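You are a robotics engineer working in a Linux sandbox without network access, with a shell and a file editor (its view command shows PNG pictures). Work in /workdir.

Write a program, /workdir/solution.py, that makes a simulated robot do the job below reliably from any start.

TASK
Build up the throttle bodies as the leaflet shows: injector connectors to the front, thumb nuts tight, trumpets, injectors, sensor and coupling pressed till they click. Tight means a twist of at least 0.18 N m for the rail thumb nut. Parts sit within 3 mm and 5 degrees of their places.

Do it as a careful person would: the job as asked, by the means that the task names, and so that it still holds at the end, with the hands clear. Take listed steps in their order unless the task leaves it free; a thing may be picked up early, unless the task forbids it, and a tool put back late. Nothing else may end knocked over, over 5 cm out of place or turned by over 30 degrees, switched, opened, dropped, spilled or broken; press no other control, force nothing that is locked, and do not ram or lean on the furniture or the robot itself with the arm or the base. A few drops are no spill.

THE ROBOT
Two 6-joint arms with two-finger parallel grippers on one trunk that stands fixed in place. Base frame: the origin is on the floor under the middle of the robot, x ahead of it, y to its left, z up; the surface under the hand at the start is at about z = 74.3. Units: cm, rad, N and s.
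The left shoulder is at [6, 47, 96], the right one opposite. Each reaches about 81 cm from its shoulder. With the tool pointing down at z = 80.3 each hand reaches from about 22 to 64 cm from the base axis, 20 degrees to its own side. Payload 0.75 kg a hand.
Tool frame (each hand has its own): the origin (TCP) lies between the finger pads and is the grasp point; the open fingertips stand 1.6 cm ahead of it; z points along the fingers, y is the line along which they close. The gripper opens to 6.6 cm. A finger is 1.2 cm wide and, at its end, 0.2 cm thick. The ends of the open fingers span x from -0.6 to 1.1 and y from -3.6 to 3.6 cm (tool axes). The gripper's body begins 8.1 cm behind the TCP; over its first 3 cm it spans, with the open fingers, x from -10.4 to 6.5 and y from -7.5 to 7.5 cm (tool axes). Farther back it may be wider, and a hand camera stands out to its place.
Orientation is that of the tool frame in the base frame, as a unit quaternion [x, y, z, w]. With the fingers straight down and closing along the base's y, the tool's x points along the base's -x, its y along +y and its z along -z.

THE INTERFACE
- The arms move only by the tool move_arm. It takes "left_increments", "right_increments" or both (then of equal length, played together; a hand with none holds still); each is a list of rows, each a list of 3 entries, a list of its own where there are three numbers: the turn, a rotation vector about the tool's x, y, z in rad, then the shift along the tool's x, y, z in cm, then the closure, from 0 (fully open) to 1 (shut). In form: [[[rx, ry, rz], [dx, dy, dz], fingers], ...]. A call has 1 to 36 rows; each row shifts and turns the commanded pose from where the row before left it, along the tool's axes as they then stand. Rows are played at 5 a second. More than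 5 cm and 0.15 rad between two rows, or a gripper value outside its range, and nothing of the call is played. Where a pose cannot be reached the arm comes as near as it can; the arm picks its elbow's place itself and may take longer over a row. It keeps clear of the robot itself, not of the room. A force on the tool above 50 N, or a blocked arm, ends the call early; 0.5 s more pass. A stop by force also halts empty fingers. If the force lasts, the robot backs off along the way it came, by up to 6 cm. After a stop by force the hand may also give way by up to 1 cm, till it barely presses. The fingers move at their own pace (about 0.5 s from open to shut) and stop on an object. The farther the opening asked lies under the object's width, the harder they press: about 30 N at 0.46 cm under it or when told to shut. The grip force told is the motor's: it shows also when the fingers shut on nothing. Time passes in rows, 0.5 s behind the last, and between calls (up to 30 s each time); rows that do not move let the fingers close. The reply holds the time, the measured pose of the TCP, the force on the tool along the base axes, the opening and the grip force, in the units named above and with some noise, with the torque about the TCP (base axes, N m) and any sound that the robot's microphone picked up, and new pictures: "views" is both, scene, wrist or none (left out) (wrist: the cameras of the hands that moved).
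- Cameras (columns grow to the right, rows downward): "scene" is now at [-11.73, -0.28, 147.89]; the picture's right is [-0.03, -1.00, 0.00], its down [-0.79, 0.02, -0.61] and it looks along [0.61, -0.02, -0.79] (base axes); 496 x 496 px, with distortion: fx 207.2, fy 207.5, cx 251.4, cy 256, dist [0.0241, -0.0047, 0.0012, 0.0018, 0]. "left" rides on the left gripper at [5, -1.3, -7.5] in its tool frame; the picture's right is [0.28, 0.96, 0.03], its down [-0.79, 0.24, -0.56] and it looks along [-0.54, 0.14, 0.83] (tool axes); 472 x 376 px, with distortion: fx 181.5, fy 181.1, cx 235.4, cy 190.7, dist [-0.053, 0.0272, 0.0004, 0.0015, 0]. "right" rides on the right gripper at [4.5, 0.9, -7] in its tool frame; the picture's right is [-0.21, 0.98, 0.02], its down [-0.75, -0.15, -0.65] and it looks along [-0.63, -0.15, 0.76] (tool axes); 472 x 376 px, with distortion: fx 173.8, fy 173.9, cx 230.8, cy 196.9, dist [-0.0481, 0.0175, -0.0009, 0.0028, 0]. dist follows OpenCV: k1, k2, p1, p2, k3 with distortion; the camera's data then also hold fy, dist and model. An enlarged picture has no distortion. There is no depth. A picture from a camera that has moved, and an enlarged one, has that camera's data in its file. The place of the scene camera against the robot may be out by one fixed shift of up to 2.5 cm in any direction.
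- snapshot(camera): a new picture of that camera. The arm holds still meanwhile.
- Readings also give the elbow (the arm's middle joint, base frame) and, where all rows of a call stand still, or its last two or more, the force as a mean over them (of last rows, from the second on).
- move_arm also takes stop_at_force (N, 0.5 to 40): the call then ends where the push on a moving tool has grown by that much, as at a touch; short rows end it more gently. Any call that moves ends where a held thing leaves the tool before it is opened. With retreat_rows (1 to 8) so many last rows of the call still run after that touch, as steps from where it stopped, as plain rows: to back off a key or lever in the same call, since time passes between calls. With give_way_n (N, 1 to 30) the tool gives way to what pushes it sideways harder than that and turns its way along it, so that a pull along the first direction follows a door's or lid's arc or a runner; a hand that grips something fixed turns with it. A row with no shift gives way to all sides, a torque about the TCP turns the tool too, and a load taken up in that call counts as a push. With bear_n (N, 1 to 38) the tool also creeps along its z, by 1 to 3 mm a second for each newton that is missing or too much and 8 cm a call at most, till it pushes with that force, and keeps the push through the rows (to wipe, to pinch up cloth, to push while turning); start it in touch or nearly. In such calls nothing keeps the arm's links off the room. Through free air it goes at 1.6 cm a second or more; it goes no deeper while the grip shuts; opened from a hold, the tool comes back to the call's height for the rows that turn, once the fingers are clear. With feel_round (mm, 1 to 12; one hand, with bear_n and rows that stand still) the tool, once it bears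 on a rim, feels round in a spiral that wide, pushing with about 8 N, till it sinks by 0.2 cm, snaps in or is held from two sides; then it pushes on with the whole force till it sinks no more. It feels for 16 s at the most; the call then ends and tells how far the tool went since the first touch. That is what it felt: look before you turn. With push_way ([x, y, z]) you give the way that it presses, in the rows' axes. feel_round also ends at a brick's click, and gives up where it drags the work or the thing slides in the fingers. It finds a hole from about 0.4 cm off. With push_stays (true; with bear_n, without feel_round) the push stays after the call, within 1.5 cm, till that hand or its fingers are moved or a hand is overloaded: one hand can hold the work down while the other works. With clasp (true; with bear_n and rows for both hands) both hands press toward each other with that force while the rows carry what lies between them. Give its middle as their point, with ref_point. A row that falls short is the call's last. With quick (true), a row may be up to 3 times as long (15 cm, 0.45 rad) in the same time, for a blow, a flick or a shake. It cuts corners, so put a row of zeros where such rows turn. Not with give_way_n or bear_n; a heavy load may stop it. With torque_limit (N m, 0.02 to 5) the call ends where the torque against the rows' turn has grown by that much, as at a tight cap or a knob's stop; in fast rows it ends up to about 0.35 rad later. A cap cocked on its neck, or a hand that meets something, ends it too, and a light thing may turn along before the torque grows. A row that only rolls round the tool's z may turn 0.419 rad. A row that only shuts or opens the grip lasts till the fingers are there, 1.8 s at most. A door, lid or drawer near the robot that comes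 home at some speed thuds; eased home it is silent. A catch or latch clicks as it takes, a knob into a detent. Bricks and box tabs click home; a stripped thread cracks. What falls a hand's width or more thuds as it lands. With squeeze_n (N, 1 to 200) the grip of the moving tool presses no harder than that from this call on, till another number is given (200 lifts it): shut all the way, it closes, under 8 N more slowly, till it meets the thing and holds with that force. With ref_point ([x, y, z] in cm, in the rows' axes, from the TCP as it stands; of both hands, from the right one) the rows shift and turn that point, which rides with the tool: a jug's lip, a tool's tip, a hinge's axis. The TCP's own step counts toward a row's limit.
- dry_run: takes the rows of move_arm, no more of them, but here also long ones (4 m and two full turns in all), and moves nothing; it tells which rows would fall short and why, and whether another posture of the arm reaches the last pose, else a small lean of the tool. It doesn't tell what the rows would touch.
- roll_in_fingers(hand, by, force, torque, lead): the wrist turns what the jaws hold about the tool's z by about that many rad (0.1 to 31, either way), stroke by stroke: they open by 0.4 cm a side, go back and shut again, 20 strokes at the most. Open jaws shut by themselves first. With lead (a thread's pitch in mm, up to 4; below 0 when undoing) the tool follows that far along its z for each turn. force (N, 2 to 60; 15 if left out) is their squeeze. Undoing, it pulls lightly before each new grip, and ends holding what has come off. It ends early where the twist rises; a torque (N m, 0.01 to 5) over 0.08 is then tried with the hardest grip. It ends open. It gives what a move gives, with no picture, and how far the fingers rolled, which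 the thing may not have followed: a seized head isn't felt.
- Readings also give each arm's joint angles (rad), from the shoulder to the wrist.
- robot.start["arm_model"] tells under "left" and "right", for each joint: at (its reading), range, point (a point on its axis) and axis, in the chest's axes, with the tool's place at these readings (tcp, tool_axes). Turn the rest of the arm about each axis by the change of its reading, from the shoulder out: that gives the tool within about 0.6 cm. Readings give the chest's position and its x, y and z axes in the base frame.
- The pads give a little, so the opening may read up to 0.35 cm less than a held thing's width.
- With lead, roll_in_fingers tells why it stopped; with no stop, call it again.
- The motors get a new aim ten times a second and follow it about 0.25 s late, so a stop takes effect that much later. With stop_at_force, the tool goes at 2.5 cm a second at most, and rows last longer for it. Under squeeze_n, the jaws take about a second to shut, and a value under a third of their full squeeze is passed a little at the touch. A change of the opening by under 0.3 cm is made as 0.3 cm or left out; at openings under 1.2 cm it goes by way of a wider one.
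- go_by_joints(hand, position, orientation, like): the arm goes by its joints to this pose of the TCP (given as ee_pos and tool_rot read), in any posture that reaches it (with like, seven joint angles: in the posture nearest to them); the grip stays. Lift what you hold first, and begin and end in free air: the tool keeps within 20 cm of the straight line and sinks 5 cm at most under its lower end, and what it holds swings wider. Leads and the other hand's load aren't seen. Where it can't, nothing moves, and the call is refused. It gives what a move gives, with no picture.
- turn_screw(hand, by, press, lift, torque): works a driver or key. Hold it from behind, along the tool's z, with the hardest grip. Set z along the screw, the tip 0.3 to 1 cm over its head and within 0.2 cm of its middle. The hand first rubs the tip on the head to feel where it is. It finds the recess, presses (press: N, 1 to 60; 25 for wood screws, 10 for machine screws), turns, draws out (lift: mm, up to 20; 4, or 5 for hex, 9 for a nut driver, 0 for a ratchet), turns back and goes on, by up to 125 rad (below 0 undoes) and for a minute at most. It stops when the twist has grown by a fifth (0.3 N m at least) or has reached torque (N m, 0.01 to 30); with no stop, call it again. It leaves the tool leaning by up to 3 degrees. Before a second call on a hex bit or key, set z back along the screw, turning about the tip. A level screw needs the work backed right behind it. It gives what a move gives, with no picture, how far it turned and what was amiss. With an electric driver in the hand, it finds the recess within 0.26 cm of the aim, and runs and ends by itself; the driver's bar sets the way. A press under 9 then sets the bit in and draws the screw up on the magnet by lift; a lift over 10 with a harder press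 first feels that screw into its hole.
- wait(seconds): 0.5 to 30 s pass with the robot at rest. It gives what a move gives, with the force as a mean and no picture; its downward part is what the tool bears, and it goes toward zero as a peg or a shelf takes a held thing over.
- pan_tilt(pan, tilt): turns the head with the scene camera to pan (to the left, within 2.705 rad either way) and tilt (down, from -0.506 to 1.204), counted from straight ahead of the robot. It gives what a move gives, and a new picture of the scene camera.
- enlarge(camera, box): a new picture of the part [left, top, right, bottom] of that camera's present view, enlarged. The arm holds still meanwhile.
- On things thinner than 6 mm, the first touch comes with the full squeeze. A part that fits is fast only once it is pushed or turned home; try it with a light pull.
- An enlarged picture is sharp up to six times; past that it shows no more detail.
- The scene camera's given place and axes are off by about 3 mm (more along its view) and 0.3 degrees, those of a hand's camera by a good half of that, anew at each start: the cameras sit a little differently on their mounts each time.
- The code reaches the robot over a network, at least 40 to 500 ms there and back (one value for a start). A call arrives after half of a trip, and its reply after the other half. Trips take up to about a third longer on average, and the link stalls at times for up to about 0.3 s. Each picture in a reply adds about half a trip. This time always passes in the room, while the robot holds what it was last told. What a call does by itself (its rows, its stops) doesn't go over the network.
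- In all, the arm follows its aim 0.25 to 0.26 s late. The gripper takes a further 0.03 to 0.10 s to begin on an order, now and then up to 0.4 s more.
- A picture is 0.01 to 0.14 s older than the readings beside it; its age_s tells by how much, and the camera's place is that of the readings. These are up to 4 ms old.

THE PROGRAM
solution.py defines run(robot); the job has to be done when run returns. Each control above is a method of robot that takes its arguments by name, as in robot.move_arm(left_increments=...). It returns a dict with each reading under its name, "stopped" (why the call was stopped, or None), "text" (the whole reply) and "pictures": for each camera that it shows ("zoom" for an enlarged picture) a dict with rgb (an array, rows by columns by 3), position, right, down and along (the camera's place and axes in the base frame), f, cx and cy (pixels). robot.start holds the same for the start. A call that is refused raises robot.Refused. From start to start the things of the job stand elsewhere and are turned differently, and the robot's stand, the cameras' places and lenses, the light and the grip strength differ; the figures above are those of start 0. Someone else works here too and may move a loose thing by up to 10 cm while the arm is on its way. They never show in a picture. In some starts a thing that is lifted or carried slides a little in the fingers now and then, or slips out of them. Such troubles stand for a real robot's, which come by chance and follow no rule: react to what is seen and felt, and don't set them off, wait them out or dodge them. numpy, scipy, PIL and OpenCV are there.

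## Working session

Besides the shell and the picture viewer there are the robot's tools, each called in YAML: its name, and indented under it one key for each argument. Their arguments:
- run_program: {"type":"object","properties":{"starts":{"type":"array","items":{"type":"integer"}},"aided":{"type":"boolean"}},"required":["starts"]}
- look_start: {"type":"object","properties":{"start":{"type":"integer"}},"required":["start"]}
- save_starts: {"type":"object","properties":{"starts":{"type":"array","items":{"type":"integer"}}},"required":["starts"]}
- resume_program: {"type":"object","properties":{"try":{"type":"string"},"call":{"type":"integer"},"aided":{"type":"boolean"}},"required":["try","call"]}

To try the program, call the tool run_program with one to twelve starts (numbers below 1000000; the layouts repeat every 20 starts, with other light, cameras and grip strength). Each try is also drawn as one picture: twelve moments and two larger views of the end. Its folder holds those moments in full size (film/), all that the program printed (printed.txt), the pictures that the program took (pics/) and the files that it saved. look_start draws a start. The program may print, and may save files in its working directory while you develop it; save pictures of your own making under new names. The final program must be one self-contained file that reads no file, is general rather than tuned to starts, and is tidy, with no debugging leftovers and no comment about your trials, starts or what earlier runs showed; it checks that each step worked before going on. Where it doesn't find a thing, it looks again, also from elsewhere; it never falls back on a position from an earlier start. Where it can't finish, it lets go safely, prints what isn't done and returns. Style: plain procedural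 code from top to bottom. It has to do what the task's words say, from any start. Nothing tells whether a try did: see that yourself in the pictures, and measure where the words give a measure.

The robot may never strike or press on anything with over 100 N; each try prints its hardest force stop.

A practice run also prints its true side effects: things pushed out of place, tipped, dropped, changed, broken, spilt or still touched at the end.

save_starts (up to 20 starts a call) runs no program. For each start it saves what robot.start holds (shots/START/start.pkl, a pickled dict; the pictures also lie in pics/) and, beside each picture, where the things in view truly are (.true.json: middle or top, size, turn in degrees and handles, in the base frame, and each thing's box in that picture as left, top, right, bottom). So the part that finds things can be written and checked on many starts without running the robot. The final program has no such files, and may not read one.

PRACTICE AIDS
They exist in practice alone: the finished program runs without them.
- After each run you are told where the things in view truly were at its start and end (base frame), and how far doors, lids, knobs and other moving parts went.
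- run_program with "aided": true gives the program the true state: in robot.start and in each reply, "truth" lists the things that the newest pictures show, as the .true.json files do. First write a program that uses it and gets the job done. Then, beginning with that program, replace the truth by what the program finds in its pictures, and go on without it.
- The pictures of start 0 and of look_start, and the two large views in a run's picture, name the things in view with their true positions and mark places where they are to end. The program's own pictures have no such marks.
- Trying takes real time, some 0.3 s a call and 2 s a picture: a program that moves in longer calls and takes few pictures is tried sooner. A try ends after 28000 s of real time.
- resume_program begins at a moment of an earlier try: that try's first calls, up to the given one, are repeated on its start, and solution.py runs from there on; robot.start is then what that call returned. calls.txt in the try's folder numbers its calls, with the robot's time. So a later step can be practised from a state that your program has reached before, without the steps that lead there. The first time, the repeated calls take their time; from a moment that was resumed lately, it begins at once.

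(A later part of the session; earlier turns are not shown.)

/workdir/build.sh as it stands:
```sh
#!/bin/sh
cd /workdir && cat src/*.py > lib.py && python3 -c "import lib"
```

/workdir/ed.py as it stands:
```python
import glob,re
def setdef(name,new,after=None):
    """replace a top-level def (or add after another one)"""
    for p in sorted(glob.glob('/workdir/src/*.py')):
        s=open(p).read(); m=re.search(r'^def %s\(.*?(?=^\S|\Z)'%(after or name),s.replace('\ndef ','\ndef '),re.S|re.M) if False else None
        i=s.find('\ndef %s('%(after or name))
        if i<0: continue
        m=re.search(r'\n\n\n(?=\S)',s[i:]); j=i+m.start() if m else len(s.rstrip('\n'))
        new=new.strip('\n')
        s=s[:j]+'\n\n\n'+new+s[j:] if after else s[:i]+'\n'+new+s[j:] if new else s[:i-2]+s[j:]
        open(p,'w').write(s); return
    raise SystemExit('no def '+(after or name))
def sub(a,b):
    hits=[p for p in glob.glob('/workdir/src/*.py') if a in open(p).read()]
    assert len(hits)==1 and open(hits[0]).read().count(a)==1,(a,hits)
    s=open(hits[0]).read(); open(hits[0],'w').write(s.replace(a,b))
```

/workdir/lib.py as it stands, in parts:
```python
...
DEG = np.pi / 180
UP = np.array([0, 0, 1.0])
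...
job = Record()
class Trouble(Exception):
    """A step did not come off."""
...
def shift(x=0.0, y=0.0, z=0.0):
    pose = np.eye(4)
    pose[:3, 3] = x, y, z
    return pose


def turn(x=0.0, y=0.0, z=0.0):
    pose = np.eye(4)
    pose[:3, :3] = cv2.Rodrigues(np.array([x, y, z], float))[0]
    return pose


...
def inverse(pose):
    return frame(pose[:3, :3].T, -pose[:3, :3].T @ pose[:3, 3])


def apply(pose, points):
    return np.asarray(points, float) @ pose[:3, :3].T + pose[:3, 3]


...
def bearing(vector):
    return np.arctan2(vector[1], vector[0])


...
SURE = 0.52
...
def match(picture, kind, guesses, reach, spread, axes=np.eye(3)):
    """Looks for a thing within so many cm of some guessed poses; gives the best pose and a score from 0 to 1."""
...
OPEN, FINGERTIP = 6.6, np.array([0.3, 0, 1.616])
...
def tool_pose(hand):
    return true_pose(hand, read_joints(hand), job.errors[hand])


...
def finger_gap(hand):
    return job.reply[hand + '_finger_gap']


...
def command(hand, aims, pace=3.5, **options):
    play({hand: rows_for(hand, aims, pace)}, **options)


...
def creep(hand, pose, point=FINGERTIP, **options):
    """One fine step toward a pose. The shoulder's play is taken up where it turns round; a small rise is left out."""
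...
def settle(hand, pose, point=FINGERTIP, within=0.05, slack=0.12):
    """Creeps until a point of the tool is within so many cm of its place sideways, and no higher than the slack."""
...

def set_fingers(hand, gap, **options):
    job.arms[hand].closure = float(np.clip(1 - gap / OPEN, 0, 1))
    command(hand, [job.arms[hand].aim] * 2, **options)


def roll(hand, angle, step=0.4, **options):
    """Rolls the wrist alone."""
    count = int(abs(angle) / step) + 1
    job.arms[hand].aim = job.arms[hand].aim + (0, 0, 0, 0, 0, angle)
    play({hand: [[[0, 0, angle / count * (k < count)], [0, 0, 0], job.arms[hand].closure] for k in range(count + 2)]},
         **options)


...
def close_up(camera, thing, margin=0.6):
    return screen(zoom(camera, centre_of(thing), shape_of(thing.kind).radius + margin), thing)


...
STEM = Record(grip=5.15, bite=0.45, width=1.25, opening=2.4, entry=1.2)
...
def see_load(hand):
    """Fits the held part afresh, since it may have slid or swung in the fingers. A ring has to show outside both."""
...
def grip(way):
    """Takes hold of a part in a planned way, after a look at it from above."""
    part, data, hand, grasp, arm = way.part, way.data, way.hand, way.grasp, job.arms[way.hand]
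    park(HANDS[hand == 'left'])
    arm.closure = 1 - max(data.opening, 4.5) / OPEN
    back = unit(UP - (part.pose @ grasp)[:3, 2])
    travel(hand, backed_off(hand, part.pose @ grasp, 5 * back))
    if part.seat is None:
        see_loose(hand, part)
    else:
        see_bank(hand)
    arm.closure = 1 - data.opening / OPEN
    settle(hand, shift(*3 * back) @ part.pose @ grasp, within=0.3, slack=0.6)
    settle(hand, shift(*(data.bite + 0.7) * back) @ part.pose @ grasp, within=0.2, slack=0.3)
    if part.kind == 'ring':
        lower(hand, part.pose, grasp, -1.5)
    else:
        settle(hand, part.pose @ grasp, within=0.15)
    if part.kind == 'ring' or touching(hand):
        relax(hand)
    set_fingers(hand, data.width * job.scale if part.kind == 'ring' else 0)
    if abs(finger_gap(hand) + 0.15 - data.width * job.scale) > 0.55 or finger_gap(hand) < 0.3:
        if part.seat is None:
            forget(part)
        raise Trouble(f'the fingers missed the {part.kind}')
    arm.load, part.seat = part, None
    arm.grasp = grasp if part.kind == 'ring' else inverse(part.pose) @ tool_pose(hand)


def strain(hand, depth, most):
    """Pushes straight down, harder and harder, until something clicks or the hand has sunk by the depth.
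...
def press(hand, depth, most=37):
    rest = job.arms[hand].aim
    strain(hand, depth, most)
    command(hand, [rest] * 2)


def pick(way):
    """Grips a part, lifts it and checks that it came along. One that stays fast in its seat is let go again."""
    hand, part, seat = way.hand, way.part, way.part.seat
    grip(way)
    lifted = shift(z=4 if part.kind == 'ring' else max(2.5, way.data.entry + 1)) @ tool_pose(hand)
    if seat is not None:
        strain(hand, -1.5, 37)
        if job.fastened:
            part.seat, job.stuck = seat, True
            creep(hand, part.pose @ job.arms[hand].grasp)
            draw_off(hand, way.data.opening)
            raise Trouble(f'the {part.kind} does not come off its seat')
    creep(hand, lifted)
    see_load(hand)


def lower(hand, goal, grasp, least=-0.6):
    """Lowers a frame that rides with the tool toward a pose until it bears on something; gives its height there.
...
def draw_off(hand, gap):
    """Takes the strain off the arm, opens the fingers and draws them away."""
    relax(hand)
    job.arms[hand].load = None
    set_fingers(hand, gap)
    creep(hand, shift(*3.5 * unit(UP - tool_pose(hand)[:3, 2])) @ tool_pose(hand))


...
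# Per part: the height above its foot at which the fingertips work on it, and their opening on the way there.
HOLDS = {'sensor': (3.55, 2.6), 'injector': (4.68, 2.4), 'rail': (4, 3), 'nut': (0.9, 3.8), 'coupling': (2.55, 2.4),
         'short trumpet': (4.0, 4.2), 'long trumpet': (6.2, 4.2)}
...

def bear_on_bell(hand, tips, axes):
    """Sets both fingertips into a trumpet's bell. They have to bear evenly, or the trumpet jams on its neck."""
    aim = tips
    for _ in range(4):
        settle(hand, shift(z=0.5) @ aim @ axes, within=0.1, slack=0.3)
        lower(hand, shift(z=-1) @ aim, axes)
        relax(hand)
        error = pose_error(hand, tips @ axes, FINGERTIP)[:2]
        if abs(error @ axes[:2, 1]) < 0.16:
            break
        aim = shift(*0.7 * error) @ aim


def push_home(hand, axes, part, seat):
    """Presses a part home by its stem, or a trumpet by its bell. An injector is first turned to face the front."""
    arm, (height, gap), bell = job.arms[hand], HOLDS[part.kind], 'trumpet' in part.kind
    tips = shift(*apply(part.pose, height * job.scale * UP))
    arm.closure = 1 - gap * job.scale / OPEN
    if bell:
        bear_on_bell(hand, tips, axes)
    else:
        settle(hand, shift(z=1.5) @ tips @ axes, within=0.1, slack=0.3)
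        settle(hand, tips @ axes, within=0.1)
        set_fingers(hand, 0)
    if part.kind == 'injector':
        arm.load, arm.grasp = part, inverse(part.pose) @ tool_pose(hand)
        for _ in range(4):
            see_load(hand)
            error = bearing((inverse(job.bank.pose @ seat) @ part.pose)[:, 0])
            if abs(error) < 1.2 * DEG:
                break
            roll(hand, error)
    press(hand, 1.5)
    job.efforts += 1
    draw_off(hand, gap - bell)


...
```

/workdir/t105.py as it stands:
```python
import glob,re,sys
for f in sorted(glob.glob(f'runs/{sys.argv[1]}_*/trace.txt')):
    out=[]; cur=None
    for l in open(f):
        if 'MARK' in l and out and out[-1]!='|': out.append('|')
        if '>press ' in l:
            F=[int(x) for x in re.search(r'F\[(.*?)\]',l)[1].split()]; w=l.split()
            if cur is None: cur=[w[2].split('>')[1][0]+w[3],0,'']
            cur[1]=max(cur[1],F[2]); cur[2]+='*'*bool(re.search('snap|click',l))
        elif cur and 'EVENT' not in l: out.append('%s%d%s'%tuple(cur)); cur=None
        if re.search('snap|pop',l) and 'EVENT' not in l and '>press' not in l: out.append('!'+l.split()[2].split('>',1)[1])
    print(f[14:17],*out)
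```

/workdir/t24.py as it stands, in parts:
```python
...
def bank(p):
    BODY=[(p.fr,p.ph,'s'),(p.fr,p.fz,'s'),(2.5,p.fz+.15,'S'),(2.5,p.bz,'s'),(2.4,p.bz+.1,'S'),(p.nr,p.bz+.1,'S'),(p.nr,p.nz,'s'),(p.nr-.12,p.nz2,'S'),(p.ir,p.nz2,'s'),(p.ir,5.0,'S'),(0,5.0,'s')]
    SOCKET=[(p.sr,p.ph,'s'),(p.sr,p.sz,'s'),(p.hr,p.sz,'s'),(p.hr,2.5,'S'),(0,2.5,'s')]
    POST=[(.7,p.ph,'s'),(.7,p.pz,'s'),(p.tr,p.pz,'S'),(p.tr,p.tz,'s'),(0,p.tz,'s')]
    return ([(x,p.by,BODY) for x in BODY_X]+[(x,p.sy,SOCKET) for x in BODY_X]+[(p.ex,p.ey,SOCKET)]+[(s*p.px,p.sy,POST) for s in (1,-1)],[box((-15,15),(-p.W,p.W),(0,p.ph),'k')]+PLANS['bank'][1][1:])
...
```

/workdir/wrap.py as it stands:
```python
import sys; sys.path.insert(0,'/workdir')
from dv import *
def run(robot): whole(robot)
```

resume_program:
  try: "063_start345"
  call: 350

```text
start 345: the program ran to its end; ended at 726 s after 87 calls; force stops 0; side effects: none; picture: runs/068_start345/film.png
truly, at the start (base frame, cm): trumpet seal ring middle [61.6, -19.0, 75.1]; trumpet seal ring middle [64.2, -34.8, 75.1]; trumpet seal ring middle [26.6, -36.1, 75.1]; fuel rail middle [29.7, 32.7, 76.3], turned -99.0 degrees; short intake trumpet middle [51.1, -48.5, 76.6], turned 68.0 degrees; green injector middle [56.0, 28.0, 77.9], turned -90.0 degrees; long intake trumpet middle [53.7, -29.4, 77.7], turned 101.0 degrees; green injector middle [56.0, 23.4, 77.9], turned -90.0 degrees; short intake trumpet middle [56.7, -38.5, 76.6], turned 77.0 degrees; green injector middle [56.0, 18.9, 77.9], turned -90.0 degrees; air pressure sensor middle [56.5, 32.6, 77.3], turned -90.0 degrees; fuel coupling middle [34.1, 12.2, 76.4], turned 98.0 degrees; rail thumb nut middle [48.7, 27.9, 75.4], turned 77.0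 degrees; rail thumb nut middle [38.3, 24.7, 75.4], turned 91.0 degrees; throttle body bank middle [48.7, -5.1, 79.7], turned -126.0 degrees
truly, at the end (base frame, cm): trumpet seal ring middle [61.6, -19.0, 75.1]; trumpet seal ring middle [64.2, -34.8, 75.1]; trumpet seal ring middle [26.6, -36.1, 75.1]; fuel rail middle [29.7, 32.7, 76.3], turned -99.0 degrees; short intake trumpet middle [51.1, -48.5, 76.6], turned 68.0 degrees; green injector middle [27.4, 1.7, 79.7], turned -92.0 degrees; long intake trumpet middle [53.7, -29.4, 77.7], turned 101.0 degrees; green injector middle [27.1, -5.4, 79.6], turned -117.0 degrees; short intake trumpet middle [56.7, -38.5, 76.6], turned 77.0 degrees; green injector middle [26.7, -12.8, 79.6], turned -91.0 degrees; air pressure sensor middle [34.2, 6.7, 79.0], turned -31.0 degrees; fuel coupling middle [37.3, 18.2, 76.4], turned 98.0 degrees; rail thumb nut middle [48.7, 27.9, 75.4], turned 77.0 degrees; rail thumb nut middle [38.3, 24.7, 75.4], turned 91.0 degrees
```

```bash
cd /workdir && grep -E "TRIAL|SITS|EVENT" runs/068_start345/trace.txt | cut -c1-170
```

```text
381 SITS injector [-7.08 -3.21  2.5 ] [-0.2  0.2] -0.6
390 TRIAL 0 40 [0.81, 6.4, 0.81, 6.6, 0.81, 6.7, 0.81, 6.5] False
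395 TRIAL 0 28 [0.81, 6.8, 0.73, 24.9, 0.73, 28.1, 0.73, 27.8] False
400 TRIAL 0 20 [0.81, 4.5, 0.81, 5.0, 0.73, 23.8, 0.73, 24.0] False
405 TRIAL 0 199 [0.76, 19.2, 0.76, 18.9, 0.76, 19.4, 0.76, 19.4] False
410 TRIAL 0.35 200 [0.81, 3.2, 0.81, 4.0, 0.81, 3.7, 0.81, 3.7] False
415 TRIAL 0.35 40 [0.81, 5.7, 0.81, 5.9, 0.81, 5.6, 0.81, 5.4] False
422 TRIAL 0 40 [0.81, 6.0, 0.81, 7.0, 0.81, 6.4, 0.81, 6.5] False
430 TRIAL 0 28 [0.81, 5.4, 0.81, 5.7, 0.73, 33.1, 0.73, 32.6] False
432 TRIAL full 0.73 32.6 False
```

```bash
cd /workdir && for r in runs/063_* runs/054_*; do grep -oE " g[0-9]+\.[0-9]" $r/trace.txt | tr -d ' g' | sort -n | tail -1; done | tr '\n' ' '
cat > e1.py <<'E'
from ed import *
setdef('set_fingers','''
def set_fingers(hand, gap, squeeze=200):
    job.arms[hand].closure = float(np.clip(1 - gap / OPEN, 0, 1))
    command(hand, [job.arms[hand].aim] * 2, squeeze_n=squeeze)
''')
setdef('face_front','''
def face_front(hand, injector, seat):
    """Grips an injector in its socket, turns it to face the front and tells whether it does.

    The grip is light at first, since a jolt may make the injector click, and then it turns no more.
    """
    spread = [0.2, 0.2, 0.3, 0.04, 0.04, 0.15]
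    for squeeze in (4, 20):
        set_fingers(hand, 0, squeeze)
        error = 0.0
        for look in range(4):
            guesses = [injector.pose @ turn(z=-share * error) for share in (1, 0.5, 0)]
            injector.pose, score = match(close_up(hand, injector, 1.2), 'injector', guesses, 0.6, spread)
            error = bearing((inverse(job.bank.pose @ seat) @ injector.pose)[:, 0])
            if abs(error) < 1.2 * DEG or job.fastened or look == 3:
                break
            roll(hand, error)
    return abs(error) < 2.5 * DEG and score > SURE - 0.07 and finger_gap(hand) > 0.3
''',after='bear_on_bell')
setdef('push_home','''
def push_home(hand, axes, part, seat):
    """Presses a part home by its stem, or a trumpet by its bell."""
    (height, gap), bell = HOLDS[part.kind], 'trumpet' in part.kind
    tips = shift(*apply(part.pose, height * job.scale * UP))
    job.arms[hand].closure = 1 - gap * job.scale / OPEN
    if bell:
        bear_on_bell(hand, tips, axes)
    else:
        settle(hand, shift(z=1.5) @ tips @ axes, within=0.1, slack=0.3)
        settle(hand, tips @ axes, within=0.1)
    if part.kind in ('sensor', 'coupling'):
        set_fingers(hand, 0)
    if part.kind != 'injector' or face_front(hand, part, seat):
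        press(hand, 1.5)
        job.efforts += 1
    draw_off(hand, 2.0 if bell else gap)
''')
sub("""'injector': (4.68, 2.4)""","""'injector': (4.72, 2.4)""")
sub("""    set_fingers(hand, data.width * job.scale if part.kind == 'ring' else 0)
""","""    for squeeze in (4, 20) if data is STEM else [200]:
        set_fingers(hand, data.width * job.scale if part.kind == 'ring' else 0, squeeze)
""")
setdef('pick','''
def pick(way):
    """Grips a part, lifts it and checks that it came along. One that stays fast in its seat is let go again."""
    hand, part, seat = way.hand, way.part, way.part.seat
    grip(way)
    lifted = shift(z=4 if part.kind == 'ring' else max(2.5, way.data.entry + 1)) @ tool_pose(hand)
    if seat is not None and job.fastened:
        part.seat, job.stuck = seat, True
        strain(hand, -1.5, 37)
        if job.fastened:
            creep(hand, part.pose @ job.arms[hand].grasp)
            draw_off(hand, way.data.opening)
            raise Trouble(f'the {part.kind} does not come off its seat')
        part.seat, job.stuck = None, False
    creep(hand, lifted)
    see_load(hand)
''')
E
python3 e1.py && ./build.sh; awk 'length>120' lib.py; grep -n "def close_up" -A14 lib.py; grep -n "def screen" -A14 lib.py
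```

```text
34.0 30.8 33.8 33.7 33.9 32.8 33.8 33.8 34.0 33.8 34.0 31.8 33.8 34.0 33.8 34.0 33.9 33.8 34.1 34.0 33.8 32.8 33.9 30.9 961:def close_up(camera, thing, margin=0.6):
962-    return screen(zoom(camera, centre_of(thing), shape_of(thing.kind).radius + margin), thing)
963-
964-
965-def move_bank(pose):
966-    for thing in job.things:
967-        if thing.seat is not None:
968-            thing.pose = pose @ thing.seat
969-
970-
971-def level(pose):
972-    return shift(*pose[:2, 3], job.table) @ turn(z=bearing(pose[:, 0]))
973-
974-
975-def bank_in(view):
949:def screen(picture, *left_out):
950-    """Tells a picture what may stand in the way: the other things and the hands."""
951-    picture.screens = [(shape_of(thing.kind), thing.pose) for thing in job.things
952-                       if not any(thing is other for other in left_out)]
953-    if picture.camera in HANDS:
954-        picture.screens.append((finger_shape(finger_gap(picture.camera) - 0.1), tool_pose(picture.camera)))
955-    else:
956-        picture.screens += [(shape(finger_gap(hand)), tool_pose(hand))
957-                            for hand in HANDS for shape in (finger_shape, hand_shape)]
958-    return picture
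959-
960-
961-def close_up(camera, thing, margin=0.6):
962-    return screen(zoom(camera, centre_of(thing), shape_of(thing.kind).radius + margin), thing)
963-
```

```bash
cd /workdir && cp wrap.py solution.py && python3 -c "import lib"
```

```text
(no output)
```

run_program:
  starts: [349,350,351,352,353,354,355,356,357,358,359,360]

```text
start 349: the program ran to its end; ended at 2021 s after 1127 calls; force stops 0; side effects: none; picture: runs/069_start349/film.png
truly, at the start (base frame, cm): trumpet seal ring middle [34.9, -39.7, 74.8]; trumpet seal ring middle [71.0, -38.0, 74.8]; trumpet seal ring middle [44.9, -17.4, 74.8]; fuel rail middle [54.2, 25.3, 75.9], turned -93.0 degrees; short intake trumpet middle [58.1, -52.8, 76.3], turned 37.0 degrees; green injector middle [66.2, 25.3, 77.5], turned -94.0 degrees; long intake trumpet middle [62.3, -27.2, 77.3], turned 105.0 degrees; green injector middle [65.9, 20.9, 77.5], turned -94.0 degrees; short intake trumpet middle [58.8, -36.4, 76.3], turned 71.0 degrees; green injector middle [65.6, 16.4, 77.5], turned -94.0 degrees; air pressure sensor middle [67.1, 29.8, 77.0], turned -94.0 degrees; fuel coupling middle [39.5, 9.6, 76.0], turned 82.0 degrees; rail thumb nut middle [43.1, 24.6, 75.2], turned 135.0 degrees; rail thumb nut middle [49.3, 15.8, 75.2], turned -11.0 degrees; throttle body bank middle [57.1, -6.3, 79.3], turned -46.0 degrees
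truly, at the end (base frame, cm): trumpet seal ring middle [33.5, -3.8, 80.6]; trumpet seal ring middle [33.7, -10.8, 80.6]; trumpet seal ring middle [33.5, 3.4, 80.6]; fuel rail middle [28.4, -4.0, 82.3], turned -89.0 degrees; short intake trumpet middle [33.6, 3.2, 82.9], turned 103.0 degrees; green injector middle [28.0, -11.1, 79.2], turned -87.0 degrees; long intake trumpet middle [33.7, -3.9, 83.9], turned 135.0 degrees; short intake trumpet middle [33.8, -11.0, 82.9], turned 127.0 degrees; air pressure sensor middle [34.3, 8.4, 78.7], turned 146.0 degrees; fuel coupling middle [28.4, -4.0, 84.3], turned 35.0 degrees; rail thumb nut middle [28.3, 6.9, 83.4], turned 12.0 degrees; rail thumb nut middle [28.6, -14.8, 83.4], turned -83.0 degrees
done 1127 real 2899 cpu 142

start 350: the program ran to its end; ended at 1853 s after 1058 calls; force stops 0; side effects: none; picture: runs/069_start350/film.png
truly, at the start (base frame, cm): trumpet seal ring middle [37.3, -5.9, 74.3]; trumpet seal ring middle [32.3, -37.3, 74.3]; trumpet seal ring middle [66.9, -13.6, 74.3]; fuel rail middle [54.2, 27.6, 75.5], turned -113.0 degrees; short intake trumpet middle [49.1, -44.4, 75.9], turned -97.0 degrees; green injector middle [60.0, 28.8, 77.1], turned -95.0 degrees; long intake trumpet middle [61.5, -36.6, 76.9], turned 85.0 degrees; green injector middle [59.6, 24.3, 77.1], turned -95.0 degrees; short intake trumpet middle [49.9, -28.2, 75.9], turned 40.0 degrees; green injector middle [59.2, 19.7, 77.1], turned -95.0 degrees; air pressure sensor middle [60.9, 33.3, 76.6], turned -95.0 degrees; fuel coupling middle [36.7, 14.5, 75.6], turned 47.0 degrees; rail thumb nut middle [46.8, 25.3, 74.7], turned 107.0 degrees; rail thumb nut middle [46.7, 35.9, 74.7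], turned 106.0 degrees; throttle body bank middle [52.1, -2.5, 78.9], turned -82.0 degrees
truly, at the end (base frame, cm): trumpet seal ring middle [32.6, 3.0, 80.2]; trumpet seal ring middle [32.9, -4.2, 80.2]; trumpet seal ring middle [32.9, -11.5, 80.2]; fuel rail middle [27.5, -4.3, 82.0], turned 90.0 degrees; short intake trumpet middle [32.8, 2.9, 82.6], turned -45.0 degrees; green injector middle [26.9, -4.3, 78.9], turned -90.0 degrees; long intake trumpet middle [32.8, -4.3, 83.6], turned 138.0 degrees; green injector middle [27.0, -11.6, 78.9], turned -88.0 degrees; short intake trumpet middle [32.8, -11.6, 82.6], turned 91.0 degrees; green injector middle [26.9, 2.9, 78.9], turned -89.0 degrees; air pressure sensor middle [33.5, 8.3, 78.3], turned -98.0 degrees; fuel coupling middle [27.5, -4.3, 84.0], turned 38.0 degrees; rail thumb nut middle [27.4, 6.7, 83.1], turned 35.0 degrees; rail thumb nut middle [27.5, -15.4, 83.1], turned 15.0 degrees
done 1058 real 2794 cpu 133

start 351: the program ran to its end; ended at 1881 s after 1001 calls; force stops 0; side effects: none; picture: runs/069_start351/film.png
truly, at the start (base frame, cm): trumpet seal ring middle [40.4, -21.1, 73.6]; trumpet seal ring middle [64.4, -48.4, 73.6]; trumpet seal ring middle [70.4, -25.7, 73.6]; fuel rail middle [38.5, 16.6, 74.8], turned -73.0 degrees; short intake trumpet middle [45.1, -54.7, 75.2], turned 51.0 degrees; green injector middle [58.9, 26.0, 76.4], turned -90.0 degrees; long intake trumpet middle [61.1, -29.0, 76.2], turned -48.0 degrees; green injector middle [58.8, 21.6, 76.4], turned -90.0 degrees; short intake trumpet middle [54.8, -43.0, 75.2], turned 100.0 degrees; green injector middle [58.8, 17.2, 76.4], turned -90.0 degrees; air pressure sensor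 middle [59.4, 30.5, 75.8], turned -90.0 degrees; fuel coupling middle [44.2, 15.3, 74.9], turned 95.0 degrees; rail thumb nut middle [53.9, 23.4, 74.0], turned 108.0 degrees; rail thumb nut middle [50.5, 29.2, 74.0], turned 52.0 degrees; throttle body bank middle [52.1, -6.3, 78.1], turned -91.0 degrees
truly, at the end (base frame, cm): trumpet seal ring middle [32.3, 2.8, 79.4]; trumpet seal ring middle [32.3, -4.3, 79.4]; trumpet seal ring middle [32.4, -11.2, 79.4]; fuel rail middle [27.1, -4.2, 81.1], turned -90.0 degrees; short intake trumpet middle [32.3, 2.8, 81.7], turned 144.0 degrees; long intake trumpet middle [32.3, -4.2, 82.7], turned -19.0 degrees; green injector middle [26.6, -11.3, 78.0], turned -88.0 degrees; short intake trumpet middle [32.3, -11.2, 81.7], turned 159.0 degrees; green injector middle [26.6, 2.8, 78.0], turned -90.0 degrees; air pressure sensor middle [33.0, 8.0, 77.5], turned -29.0 degrees; fuel coupling middle [27.1, -4.2, 83.1], turned 65.0 degrees; rail thumb nut middle [27.1, -14.9, 82.1], turned 142.0 degrees; rail thumb nut middle [27.1, 6.5, 82.1], turned 110.0 degrees
done 1001 real 2745 cpu 106

start 352: the program ran to its end; ended at 2782 s after 1472 calls; force stops 0; side effects: none; picture: runs/069_start352/film.png
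truly, at the start (base frame, cm): trumpet seal ring middle [75.7, -42.4, 75.3]; trumpet seal ring middle [38.6, 0.0, 75.3]; trumpet seal ring middle [41.9, -43.0, 75.3]; fuel rail middle [55.2, 41.7, 76.5], turned 177.0 degrees; short intake trumpet middle [56.8, -52.4, 76.9], turned 76.0 degrees; green injector middle [59.0, 24.7, 78.1], turned -86.0 degrees; long intake trumpet middle [56.8, -44.5, 77.9], turned 117.0 degrees; green injector middle [59.3, 20.1, 78.1], turned -86.0 degrees; short intake trumpet middle [66.8, -27.1, 76.9], turned 83.0 degrees; green injector middle [59.6, 15.6, 78.1], turned -86.0 degrees; air pressure sensor middle [59.1, 29.3, 77.6], turned -86.0 degrees; fuel coupling middle [51.5, 14.4, 76.6], turned 92.0 degrees; rail thumb nut middle [54.3, 19.4, 75.7], turned 75.0 degrees; rail thumb nut middle [48.8, 28.7, 75.7], turned 134.0 degrees; throttle body bank middle [54.5, -6.7, 79.9], turned -119.0 degrees
truly, at the end (base frame, cm): trumpet seal ring middle [32.6, -12.2, 81.2]; trumpet seal ring middle [38.6, -1.4, 75.3]; fuel rail middle [27.3, -5.1, 83.0], turned 90.0 degrees; short intake trumpet middle [30.4, 6.8, 81.0], turned 10.0 degrees; green injector middle [26.7, -12.3, 79.8], turned -91.0 degrees; long intake trumpet middle [32.6, -5.1, 84.6], turned 161.0 degrees; green injector middle [26.8, -5.1, 79.8], turned -86.0 degrees; short intake trumpet middle [32.6, 2.1, 83.6], turned 152.0 degrees; green injector middle [26.8, 2.2, 79.8], turned -90.0 degrees; air pressure sensor middle [33.4, 7.5, 79.3], turned -175.0 degrees; fuel coupling middle [27.3, -5.1, 85.0], turned 69.0 degrees; rail thumb nut middle [27.3, -16.1, 84.1], turned -55.0 degrees; rail thumb nut middle [27.3, 6.0, 84.1], turned 53.0 degrees
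FAILED 13 short trumpet
done 1472 real 3873 cpu 182

start 353: the program ran to its end; ended at 2251 s after 1352 calls; force stops 0; side effects: none; picture: runs/069_start353/film.png
truly, at the start (base frame, cm): trumpet seal ring middle [28.7, -21.1, 73.8]; trumpet seal ring middle [34.3, -13.5, 73.8]; trumpet seal ring middle [40.2, -62.4, 73.8]; fuel rail middle [65.2, -9.4, 74.9], turned 45.0 degrees; short intake trumpet middle [61.0, -55.6, 75.3], turned 97.0 degrees; green injector middle [59.1, 17.8, 76.5], turned -97.0 degrees; long intake trumpet middle [53.9, -38.8, 76.3], turned 78.0 degrees; green injector middle [58.5, 13.4, 76.5], turned -97.0 degrees; short intake trumpet middle [55.2, -50.0, 75.3], turned 87.0 degrees; green injector middle [58.0, 9.0, 76.5], turned -97.0 degrees; air pressure sensor middle [60.1, 22.1, 76.0], turned -97.0 degrees; fuel coupling middle [32.5, 1.2, 75.0], turned 72.0 degrees; rail thumb nut middle [41.7, 14.3, 74.2], turned 160.0 degrees; rail thumb nut middle [50.8, 26.4, 74.2], turned 88.0 degrees; throttle body bank middle [48.8, -12.4, 78.3], turned -100.0 degrees
truly, at the end (base frame, cm): trumpet seal ring middle [32.9, 2.3, 79.5]; trumpet seal ring middle [33.1, -4.6, 79.5]; trumpet seal ring middle [32.9, -11.9, 79.5]; fuel rail middle [27.9, -4.6, 81.2], turned 89.0 degrees; short intake trumpet middle [32.9, -11.7, 81.8], turned -169.0 degrees; green injector middle [27.3, -11.7, 78.2], turned -90.0 degrees; long intake trumpet middle [33.0, -4.7, 82.8], turned 108.0 degrees; green injector middle [27.3, -4.6, 78.2], turned -90.0 degrees; short intake trumpet middle [33.1, 2.3, 81.8], turned 143.0 degrees; green injector middle [27.4, 2.4, 78.2], turned -91.0 degrees; air pressure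 sensor middle [34.0, 7.5, 77.6], turned 145.0 degrees; fuel coupling middle [27.9, -4.6, 83.2], turned 77.0 degrees; rail thumb nut middle [28.0, 6.1, 82.3], turned -79.0 degrees; rail thumb nut middle [27.7, -15.4, 82.3], turned -166.0 degrees
done 1352 real 3291 cpu 149

start 354: the program ran to its end; ended at 2474 s after 901 calls; force stops 0; side effects: none; picture: runs/069_start354/film.png
truly, at the start (base frame, cm): trumpet seal ring middle [34.1, -19.8, 74.0]; trumpet seal ring middle [62.3, -51.9, 74.0]; trumpet seal ring middle [73.7, -43.1, 74.0]; fuel rail middle [54.3, 26.8, 75.2], turned -90.0 degrees; short intake trumpet middle [52.5, -53.2, 75.6], turned 90.0 degrees; green injector middle [62.9, 22.9, 76.8], turned -89.0 degrees; long intake trumpet middle [62.2, -43.7, 76.7], turned -17.0 degrees; green injector middle [62.9, 18.2, 76.8], turned -89.0 degrees; short intake trumpet middle [56.3, -34.0, 75.6], turned 106.0 degrees; green injector middle [63.0, 13.5, 76.8], turned -89.0 degrees; air pressure sensor middle [63.4, 27.6, 76.3], turned -89.0 degrees; fuel coupling middle [42.0, 4.2, 75.3], turned 91.0 degrees; rail thumb nut middle [38.0, 15.9, 74.3], turned 53.0 degrees; rail thumb nut middle [38.5, 22.7, 74.3], turned 81.0 degrees; throttle body bank middle [57.3, -10.5, 78.7], turned -100.0 degrees
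truly, at the end (base frame, cm): trumpet seal ring middle [41.6, -30.7, 74.0]; trumpet seal ring middle [62.3, -51.9, 74.0]; trumpet seal ring middle [73.7, -43.1, 74.0]; fuel rail middle [54.3, 26.8, 75.2], turned -90.0 degrees; short intake trumpet middle [52.5, -53.2, 75.6], turned 90.0 degrees; green injector middle [27.7, -12.1, 78.6], turned -92.0 degrees; long intake trumpet middle [62.2, -43.7, 76.7], turned -17.0 degrees; green injector middle [27.8, -4.6, 78.6], turned -91.0 degrees; short intake trumpet middle [56.3, -34.0, 75.6], turned 106.0 degrees; air pressure sensor middle [34.8, 8.2, 78.0], turned 127.0 degrees; fuel coupling middle [45.9, 21.7, 75.3], turned 121.0 degrees; rail thumb nut middle [38.0, 15.9, 74.3], turned 53.0 degrees; rail thumb nut middle [38.5, 22.7, 74.3], turned 81.0 degrees
FAILED 3 injector
done 901 real 3096 cpu 144

start 355: the program ran to its end; ended at 1752 s after 976 calls; force stops 0; side effects: none; picture: runs/069_start355/film.png
truly, at the start (base frame, cm): trumpet seal ring middle [30.8, -3.3, 74.6]; trumpet seal ring middle [54.2, -26.4, 74.6]; trumpet seal ring middle [52.7, -47.2, 74.6]; fuel rail middle [59.9, 11.8, 75.8], turned -80.0 degrees; short intake trumpet middle [65.6, -38.4, 76.1], turned 103.0 degrees; green injector middle [52.8, 37.8, 77.4], turned -84.0 degrees; long intake trumpet middle [64.6, -26.0, 77.2], turned 94.0 degrees; green injector middle [53.3, 33.3, 77.4], turned -84.0 degrees; short intake trumpet middle [50.7, -18.2, 76.1], turned 111.0 degrees; green injector middle [53.8, 28.9, 77.4], turned -84.0 degrees; air pressure sensor middle [52.9, 42.3, 76.8], turned -84.0 degrees; fuel coupling middle [33.0, 26.6, 75.9], turned 76.0 degrees; rail thumb nut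 middle [44.5, 28.3, 75.0], turned -133.0 degrees; rail thumb nut middle [33.0, 40.4, 75.0], turned 114.0 degrees; throttle body bank middle [49.3, 5.1, 79.1], turned -64.0 degrees
truly, at the end (base frame, cm): trumpet seal ring middle [32.4, 3.5, 80.4]; trumpet seal ring middle [32.6, -10.9, 80.4]; fuel rail middle [27.3, -3.8, 82.1], turned -90.0 degrees; short intake trumpet middle [32.4, -10.8, 82.7], turned 162.0 degrees; green injector middle [26.8, 3.4, 79.0], turned -91.0 degrees; long intake trumpet middle [32.5, -3.7, 83.7], turned 123.0 degrees; green injector middle [26.7, -3.7, 79.0], turned -88.0 degrees; short intake trumpet middle [32.5, 3.4, 82.7], turned 135.0 degrees; green injector middle [26.7, -10.8, 79.0], turned -90.0 degrees; air pressure sensor middle [33.3, 8.6, 78.5], turned 130.0 degrees; fuel coupling middle [27.3, -3.8, 84.1], turned 45.0 degrees; rail thumb nut middle [27.3, 7.1, 83.2], turned 131.0 degrees; rail thumb nut middle [27.2, -14.5, 83.2], turned 88.0 degrees
done 976 real 2649 cpu 133

start 356: the program ran to its end; ended at 1854 s after 995 calls; force stops 0; side effects: none; picture: runs/069_start356/film.png
truly, at the start (base frame, cm): trumpet seal ring middle [37.6, -25.0, 74.7]; trumpet seal ring middle [70.0, -24.6, 74.7]; trumpet seal ring middle [45.0, -19.9, 74.7]; fuel rail middle [41.1, 10.5, 75.9], turned -62.0 degrees; short intake trumpet middle [67.4, -14.7, 76.3], turned -75.0 degrees; green injector middle [64.4, 38.1, 77.6], turned -91.0 degrees; long intake trumpet middle [58.4, -32.4, 77.4], turned 117.0 degrees; green injector middle [64.3, 33.4, 77.6], turned -91.0 degrees; short intake trumpet middle [57.3, -22.1, 76.3], turned 120.0 degrees; green injector middle [64.3, 28.8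, 77.6], turned -91.0 degrees; air pressure sensor middle [65.0, 42.7, 77.0], turned -91.0 degrees; fuel coupling middle [59.8, 28.9, 76.0], turned 120.0 degrees; rail thumb nut middle [56.6, 24.3, 75.1], turned 95.0 degrees; rail thumb nut middle [48.3, 33.0, 75.1], turned -132.0 degrees; throttle body bank middle [57.7, 5.4, 79.4], turned -60.0 degrees
truly, at the end (base frame, cm): trumpet seal ring middle [32.4, -3.9, 80.7]; trumpet seal ring middle [32.6, -11.3, 80.7]; trumpet seal ring middle [32.3, 3.4, 80.7]; fuel rail middle [27.2, -4.1, 82.5], turned 91.0 degrees; short intake trumpet middle [32.4, 3.3, 83.1], turned 15.0 degrees; green injector middle [26.8, -11.4, 79.3], turned -88.0 degrees; long intake trumpet middle [32.6, -4.0, 84.1], turned 177.0 degrees; green injector middle [26.7, -4.1, 79.3], turned -88.0 degrees; short intake trumpet middle [32.7, -11.3, 83.1], turned -178.0 degrees; green injector middle [26.5, 3.2, 79.3], turned -89.0 degrees; air pressure sensor middle [33.1, 8.7, 78.7], turned 150.0 degrees; fuel coupling middle [27.2, -4.1, 84.5], turned 51.0 degrees; rail thumb nut middle [27.4, -15.2, 83.6], turned 156.0 degrees; rail thumb nut middle [27.0, 7.1, 83.6], turned -29.0 degrees
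done 995 real 2622 cpu 117

start 357: the program ran to its end; ended at 1812 s after 1042 calls; force stops 0; side effects: none; picture: runs/069_start357/film.png
truly, at the start (base frame, cm): trumpet seal ring middle [40.7, -26.9, 74.4]; trumpet seal ring middle [66.3, -11.2, 74.4]; trumpet seal ring middle [67.1, -21.3, 74.4]; fuel rail middle [52.1, 30.8, 75.7], turned 100.0 degrees; short intake trumpet middle [69.4, -46.8, 76.1], turned -37.0 degrees; green injector middle [58.0, 29.5, 77.3], turned -85.0 degrees; long intake trumpet middle [58.6, -22.7, 77.1], turned -49.0 degrees; green injector middle [58.4, 24.8, 77.3], turned -85.0 degrees; short intake trumpet middle [59.4, -34.6, 76.1], turned 111.0 degrees; green injector middle [58.8, 20.2, 77.3], turned -85.0 degrees; air pressure sensor middle [58.2, 34.2, 76.7], turned -85.0 degrees; fuel coupling middle [38.9, 10.0, 75.8], turned 79.0 degrees; rail thumb nut middle [35.6, 22.7, 74.8], turned 74.0 degrees; rail thumb nut middle [47.7, 21.0, 74.8], turned 82.0 degrees; throttle body bank middle [54.2, -4.5, 79.2], turned -116.0 degrees
truly, at the end (base frame, cm): trumpet seal ring middle [32.7, 2.8, 80.5]; trumpet seal ring middle [32.4, -12.1, 80.5]; fuel rail middle [27.0, -4.6, 82.3], turned 88.0 degrees; short intake trumpet middle [32.2, -12.1, 82.9], turned 21.0 degrees; green injector middle [26.7, 2.8, 79.1], turned -92.0 degrees; long intake trumpet middle [32.5, -4.7, 83.9], turned -49.0 degrees; green injector middle [26.5, -4.5, 79.1], turned -91.0 degrees; short intake trumpet middle [32.7, 2.7, 82.9], turned 175.0 degrees; green injector middle [26.3, -11.9, 79.1], turned -91.0 degrees; air pressure sensor middle [33.6, 8.1, 78.5], turned 124.0 degrees; fuel coupling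 middle [27.0, -4.6, 84.4], turned 47.0 degrees; rail thumb nut middle [26.7, -15.8, 83.4], turned 177.0 degrees; rail thumb nut middle [27.4, 6.7, 83.4], turned 113.0 degrees
done 1042 real 2611 cpu 96

start 358: the program ran to its end; ended at 1900 s after 988 calls; force stops 0; side effects: none; picture: runs/069_start358/film.png
truly, at the start (base frame, cm): trumpet seal ring middle [36.2, -4.8, 73.6]; trumpet seal ring middle [31.4, -38.0, 73.6]; trumpet seal ring middle [68.7, -22.9, 73.6]; fuel rail middle [32.9, 37.2, 74.8], turned -180.0 degrees; short intake trumpet middle [59.7, -36.3, 75.2], turned 104.0 degrees; green injector middle [54.9, 27.4, 76.5], turned -84.0 degrees; long intake trumpet middle [56.3, -51.1, 76.3], turned 95.0 degrees; green injector middle [55.4, 22.6, 76.5], turned -84.0 degrees; short intake trumpet middle [54.6, -28.5, 75.2], turned -63.0 degrees; green injector middle [55.9, 17.8, 76.5], turned -84.0 degrees; air pressure sensor middle [55.0, 32.2, 75.9], turned -84.0 degrees; fuel coupling middle [40.7, 29.9, 74.1], turned 44.0 degrees; rail thumb nut middle [34.6, 15.2, 74.0], turned 48.0 degrees; rail thumb nut middle [44.6, 13.6, 74.0], turned 116.0 degrees; throttle body bank middle [52.6, -5.7, 78.4], turned -61.0 degrees
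truly, at the end (base frame, cm): trumpet seal ring middle [33.6, 4.1, 79.8]; trumpet seal ring middle [33.5, -3.4, 79.8]; trumpet seal ring middle [33.8, -11.2, 79.8]; fuel rail middle [27.9, -3.6, 81.6], turned 90.0 degrees; short intake trumpet middle [33.5, 4.0, 82.2], turned 163.0 degrees; green injector middle [27.4, 3.9, 78.3], turned -90.0 degrees; long intake trumpet middle [33.6, -3.6, 83.3], turned 155.0 degrees; green injector middle [27.4, -3.7, 78.3], turned -90.0 degrees; short intake trumpet middle [33.6, -11.2, 82.2], turned 8.0 degrees; green injector middle [27.5, -11.2, 78.3], turned -90.0 degrees; air pressure sensor middle [34.3, 9.6, 77.7], turned 126.0 degrees; fuel coupling middle [27.9, -3.6, 83.7], turned 31.0 degrees; rail thumb nut middle [27.9, 7.9, 82.7], turned -76.0 degrees; rail thumb nut middle [28.0, -15.2, 82.7], turned 23.0 degrees
done 988 real 2804 cpu 113

start 359: the program ran to its end; ended at 1702 s after 929 calls; force stops 0; side effects: none; picture: runs/069_start359/film.png
truly, at the start (base frame, cm): trumpet seal ring middle [38.2, 3.2, 74.2]; trumpet seal ring middle [25.1, -23.7, 74.2]; trumpet seal ring middle [52.4, -43.6, 74.2]; fuel rail middle [44.5, 45.9, 75.4], turned 8.0 degrees; short intake trumpet middle [62.1, -50.0, 75.8], turned -93.0 degrees; green injector middle [55.6, 31.0, 77.1], turned -88.0 degrees; long intake trumpet middle [52.2, -26.9, 76.9], turned 14.0 degrees; green injector middle [55.7, 26.2, 77.1], turned -88.0 degrees; short intake trumpet middle [49.9, -36.4, 75.8], turned 93.0 degrees; green injector middle [55.9, 21.5, 77.1], turned -88.0 degrees; air pressure sensor middle [55.2, 38.5, 76.5], turned -86.0 degrees; fuel coupling middle [35.9, 19.2, 74.7], turned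 78.0 degrees; rail thumb nut middle [42.7, 22.7, 74.6], turned 105.0 degrees; rail thumb nut middle [49.7, 23.7, 74.6], turned 136.0 degrees; throttle body bank middle [48.8, -1.3, 79.0], turned -107.0 degrees
truly, at the end (base frame, cm): trumpet seal ring middle [33.4, -4.4, 80.3]; trumpet seal ring middle [33.1, -11.8, 80.3]; fuel rail middle [27.6, -4.5, 82.1], turned -90.0 degrees; short intake trumpet middle [33.2, 3.2, 82.8], turned -33.0 degrees; green injector middle [27.1, 3.1, 78.9], turned -91.0 degrees; long intake trumpet middle [33.2, -4.4, 83.9], turned 44.0 degrees; green injector middle [27.1, -4.4, 78.9], turned -90.0 degrees; short intake trumpet middle [33.2, -11.9, 82.8], turned -175.0 degrees; green injector middle [27.1, -12.0, 78.9], turned -90.0 degrees; air pressure sensor middle [33.9, 8.7, 78.3], turned 2.0 degrees; fuel coupling middle [27.6, -4.5, 84.3], turned 30.0 degrees; rail thumb nut middle [27.6, 7.1, 83.3], turned -127.0 degrees; rail thumb nut middle [27.7, -15.9, 83.3], turned -128.0 degrees
done 929 real 2451 cpu 107

start 360: the program ran to its end; ended at 2296 s after 1268 calls; force stops 0; side effects: none; picture: runs/069_start360/film.png
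truly, at the start (base frame, cm): trumpet seal ring middle [40.7, 5.3, 74.6]; trumpet seal ring middle [24.9, -37.9, 74.6]; trumpet seal ring middle [32.3, -4.1, 74.6]; fuel rail middle [56.9, 43.4, 75.9], turned 64.0 degrees; short intake trumpet middle [62.2, -26.8, 76.3], turned -129.0 degrees; green injector middle [63.2, 29.1, 77.5], turned -96.0 degrees; long intake trumpet middle [63.3, -36.7, 77.3], turned 50.0 degrees; green injector middle [62.7, 24.4, 77.5], turned -96.0 degrees; short intake trumpet middle [51.6, -32.9, 76.3], turned 64.0 degrees; green injector middle [62.2, 19.7, 77.5], turned -96.0 degrees; air pressure sensor middle [64.2, 33.8, 76.9], turned -96.0 degrees; fuel coupling middle [42.2, 16.5, 76.0], turned 89.0 degrees; rail thumb nut middle [54.9, 24.4, 75.0], turned 119.0 degrees; rail thumb nut middle [45.1, 25.2, 75.0], turned 102.0 degrees; throttle body bank middle [53.4, -1.1, 79.4], turned -125.0 degrees
truly, at the end (base frame, cm): trumpet seal ring middle [34.0, 2.0, 80.8]; trumpet seal ring middle [33.8, -13.2, 80.8]; trumpet seal ring middle [33.9, -5.4, 80.8]; fuel rail middle [28.2, -5.5, 82.6], turned -91.0 degrees; short intake trumpet middle [33.7, -13.1, 83.2], turned -104.0 degrees; green injector middle [27.6, -13.0, 79.3], turned -90.0 degrees; long intake trumpet middle [33.8, -5.5, 84.3], turned 83.0 degrees; green injector middle [27.7, -5.5, 79.3], turned -91.0 degrees; short intake trumpet middle [33.9, 2.0, 83.2], turned 98.0 degrees; green injector middle [27.8, 2.1, 79.3], turned -90.0 degrees; air pressure sensor middle [34.7, 7.6, 78.7], turned -125.0 degrees; fuel coupling middle [28.2, -5.5, 84.7], turned 53.0 degrees; rail thumb nut middle [28.1, -17.0, 83.7], turned -40.0 degrees; rail thumb nut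 middle [28.3, 6.0, 83.7], turned -51.0 degrees
done 1268 real 3550 cpu 123
```

```bash
cd /workdir; for r in runs/069_*; do echo "== $r"; grep -E "PRINT|thud" $r/trace.txt | grep -v EVENT | cut -c1-110 | head -12; done; grep MARK runs/069_start352/trace.txt | tr '\n' ' '; echo; grep MARK runs/069_start354/trace.txt | tr '\n' ' '
```

```text
== runs/069_start349
145 PRINT Trying again: a move was stopped: stopped in row 13 (left hand): the held thing left the tool; the c
555 PRINT Trying again: the injector does not go onto its seat
== runs/069_start350
== runs/069_start351
== runs/069_start352
649 PRINT Trying again: the fingers missed the nut
1021 PRINT Trying again: the short trumpet is not on its seat
1296 PRINT Trying again: the short trumpet does not lie as it did
1308 PRINT Trying again: the short trumpet does not lie as it did
1320 PRINT Trying again: the short trumpet does not lie as it did
1332 PRINT Trying again: the short trumpet does not lie as it did
1344 PRINT Trying again: the short trumpet does not lie as it did
1356 PRINT Trying again: the short trumpet does not lie as it did
1368 PRINT Trying again: the short trumpet does not lie as it did
1380 PRINT Trying again: the short trumpet does not lie as it did
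1392 PRINT Trying again: the short trumpet does not lie as it did
1404 PRINT Trying again: the short trumpet does not lie as it did
== runs/069_start353
503 PRINT Trying again: the injector has swung in the fingers
697 PRINT Trying again: the injector does not go onto its seat
941 PRINT Trying again: the nut does not lie as it did
== runs/069_start354
438 PRINT Trying again: a move was stopped: stopped in row 24 (left hand): the held thing left the tool; the c
439 t960 recover>relax l injector p[-7.55 -3.45  5.86] tilt[-1.6  0.4] yaw-16.5 F[ 0 -2 -4] gap0.06 g0.0 T-0.0
482 PRINT Trying again: no injector is to be found
520 PRINT Trying again: no injector is to be found
558 PRINT Trying again: no injector is to be found
596 PRINT Trying again: no injector is to be found
634 PRINT Trying again: no injector is to be found
672 PRINT Trying again: no injector is to be found
710 PRINT Trying again: no injector is to be found
748 PRINT Trying again: no injector is to be found
786 PRINT Trying again: no injector is to be found
823 PRINT Trying again: no injector is to be found
== runs/069_start355
660 PRINT Trying again: a move was stopped: stopped in row 3 (right hand): the held thing left the tool; the c
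== runs/069_start356
79 PRINT Trying again: the rail does not lie as it did
== runs/069_start357
== runs/069_start358
== runs/069_start359
== runs/069_start360
875 PRINT Trying again: the short trumpet does not lie as it did
55 MARK -2 172 MARK -1 206 MARK 0 283 MARK 1 383 MARK 2 439 MARK 3 555 MARK 4 636 MARK 5 741 MARK 6 811 MARK 7 848 MARK 8 884 MARK 9 971 MARK 10 1146 MARK 11 1288 MARK 12 1472 MARK 13 
53 MARK -2 191 MARK -1 243 MARK 0 304 MARK 1 365 MARK 2 901 MARK 3 
```

```bash
cd /workdir && python3 t105.py 069 | cut -c1-200; for r in runs/069_*; do echo -n "$r: "; awk '/MARK 0/{on=1} /MARK 3/{on=0} on && /SITS injector/{printf "%s ", $NF}' $r/trace.txt; echo; done
```

```text
349 il0 | pr4 | pr3 | pl0 | il0 pr6 | !lower>creep | !lower>creep | !lower>creep |
350 il2 | pr1 | pr5 | pl0 | il0 | ir0 pl1 | ir0 | ir0 pr0 |
351 il1 | pr9 | pr5 | pl6 | il0 | ir0 | ir0 | ir0 |
352 il0 | pr2 | pr0 | pl4 | il0 pr3 | ir0 ir0 pl2 pl1 pl4 | ir0 pr1 pr5 pr3 |
353 il0 | pr2 | pr2 | pl11 | il0 pr3 | ir0 | ir2 | !lower>creep |
354 il0 | pr7 | pr4 |
355 il3 | pr3 | pr4 | pl5 | il0 | ir0 | ir0 | ir2 |
356 !lower>creep | pr6 | pr8 | pl0 | il0 pr0 | ir0 | ir6 | ir1 |
357 il3 | pr7 | pr7 | pl0 | il0 | ir0 | ir2 | ir0 |
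358 il1 | pr8 | pr6 | pl3 | il0 | ir1 | ir0 | ir0 pr3 pr5 |
359 il0 | pr2 | pr9 | pl6 | il0 | ir0 | !lower>creep | !lower>creep |
360 il2 | pr3 | pr0 | !lower>creep !pick>strain pl6 | il0 pr0 | ir0 pl2 pl0 pl3 pl0 pl3 | ir0 pr3 | ir0 pr5 pr4 |
runs/069_start349: -5.4 1.2 1.4 2.3 -144.1 0.9 -0.8 
runs/069_start350: -4.6 1.0 -1.3 -0.2 -3.2 0.6 
runs/069_start351: -18.2 1.5 3.0 -0.4 148.8 -14.5 -0.8 
runs/069_start352: 3.1 -1.5 -2.8 3.6 -6.0 -0.7 
runs/069_start353: -11.8 0.4 -20.1 0.1 90.1 32.6 12.1 0.2 
runs/069_start354: 7.9 -1.4 -6.9 -1.0 -145.8 
runs/069_start355: -0.6 -0.5 -0.5 2.0 -1.6 -0.6 
runs/069_start356: -6.0 0.2 2.0 0.1 -4.6 -0.2 
runs/069_start357: 4.0 0.2 7.9 0.4 0.3 -0.2 
runs/069_start358: 5.5 -1.2 -2.9 0.2 1.8 0.2 
runs/069_start359: 7.4 -0.2 0.5 -0.9 -1.5 -0.3 
runs/069_start360: -16.9 -0.2 0.8 0.2 -8.1 -5.5 -0.1 
```

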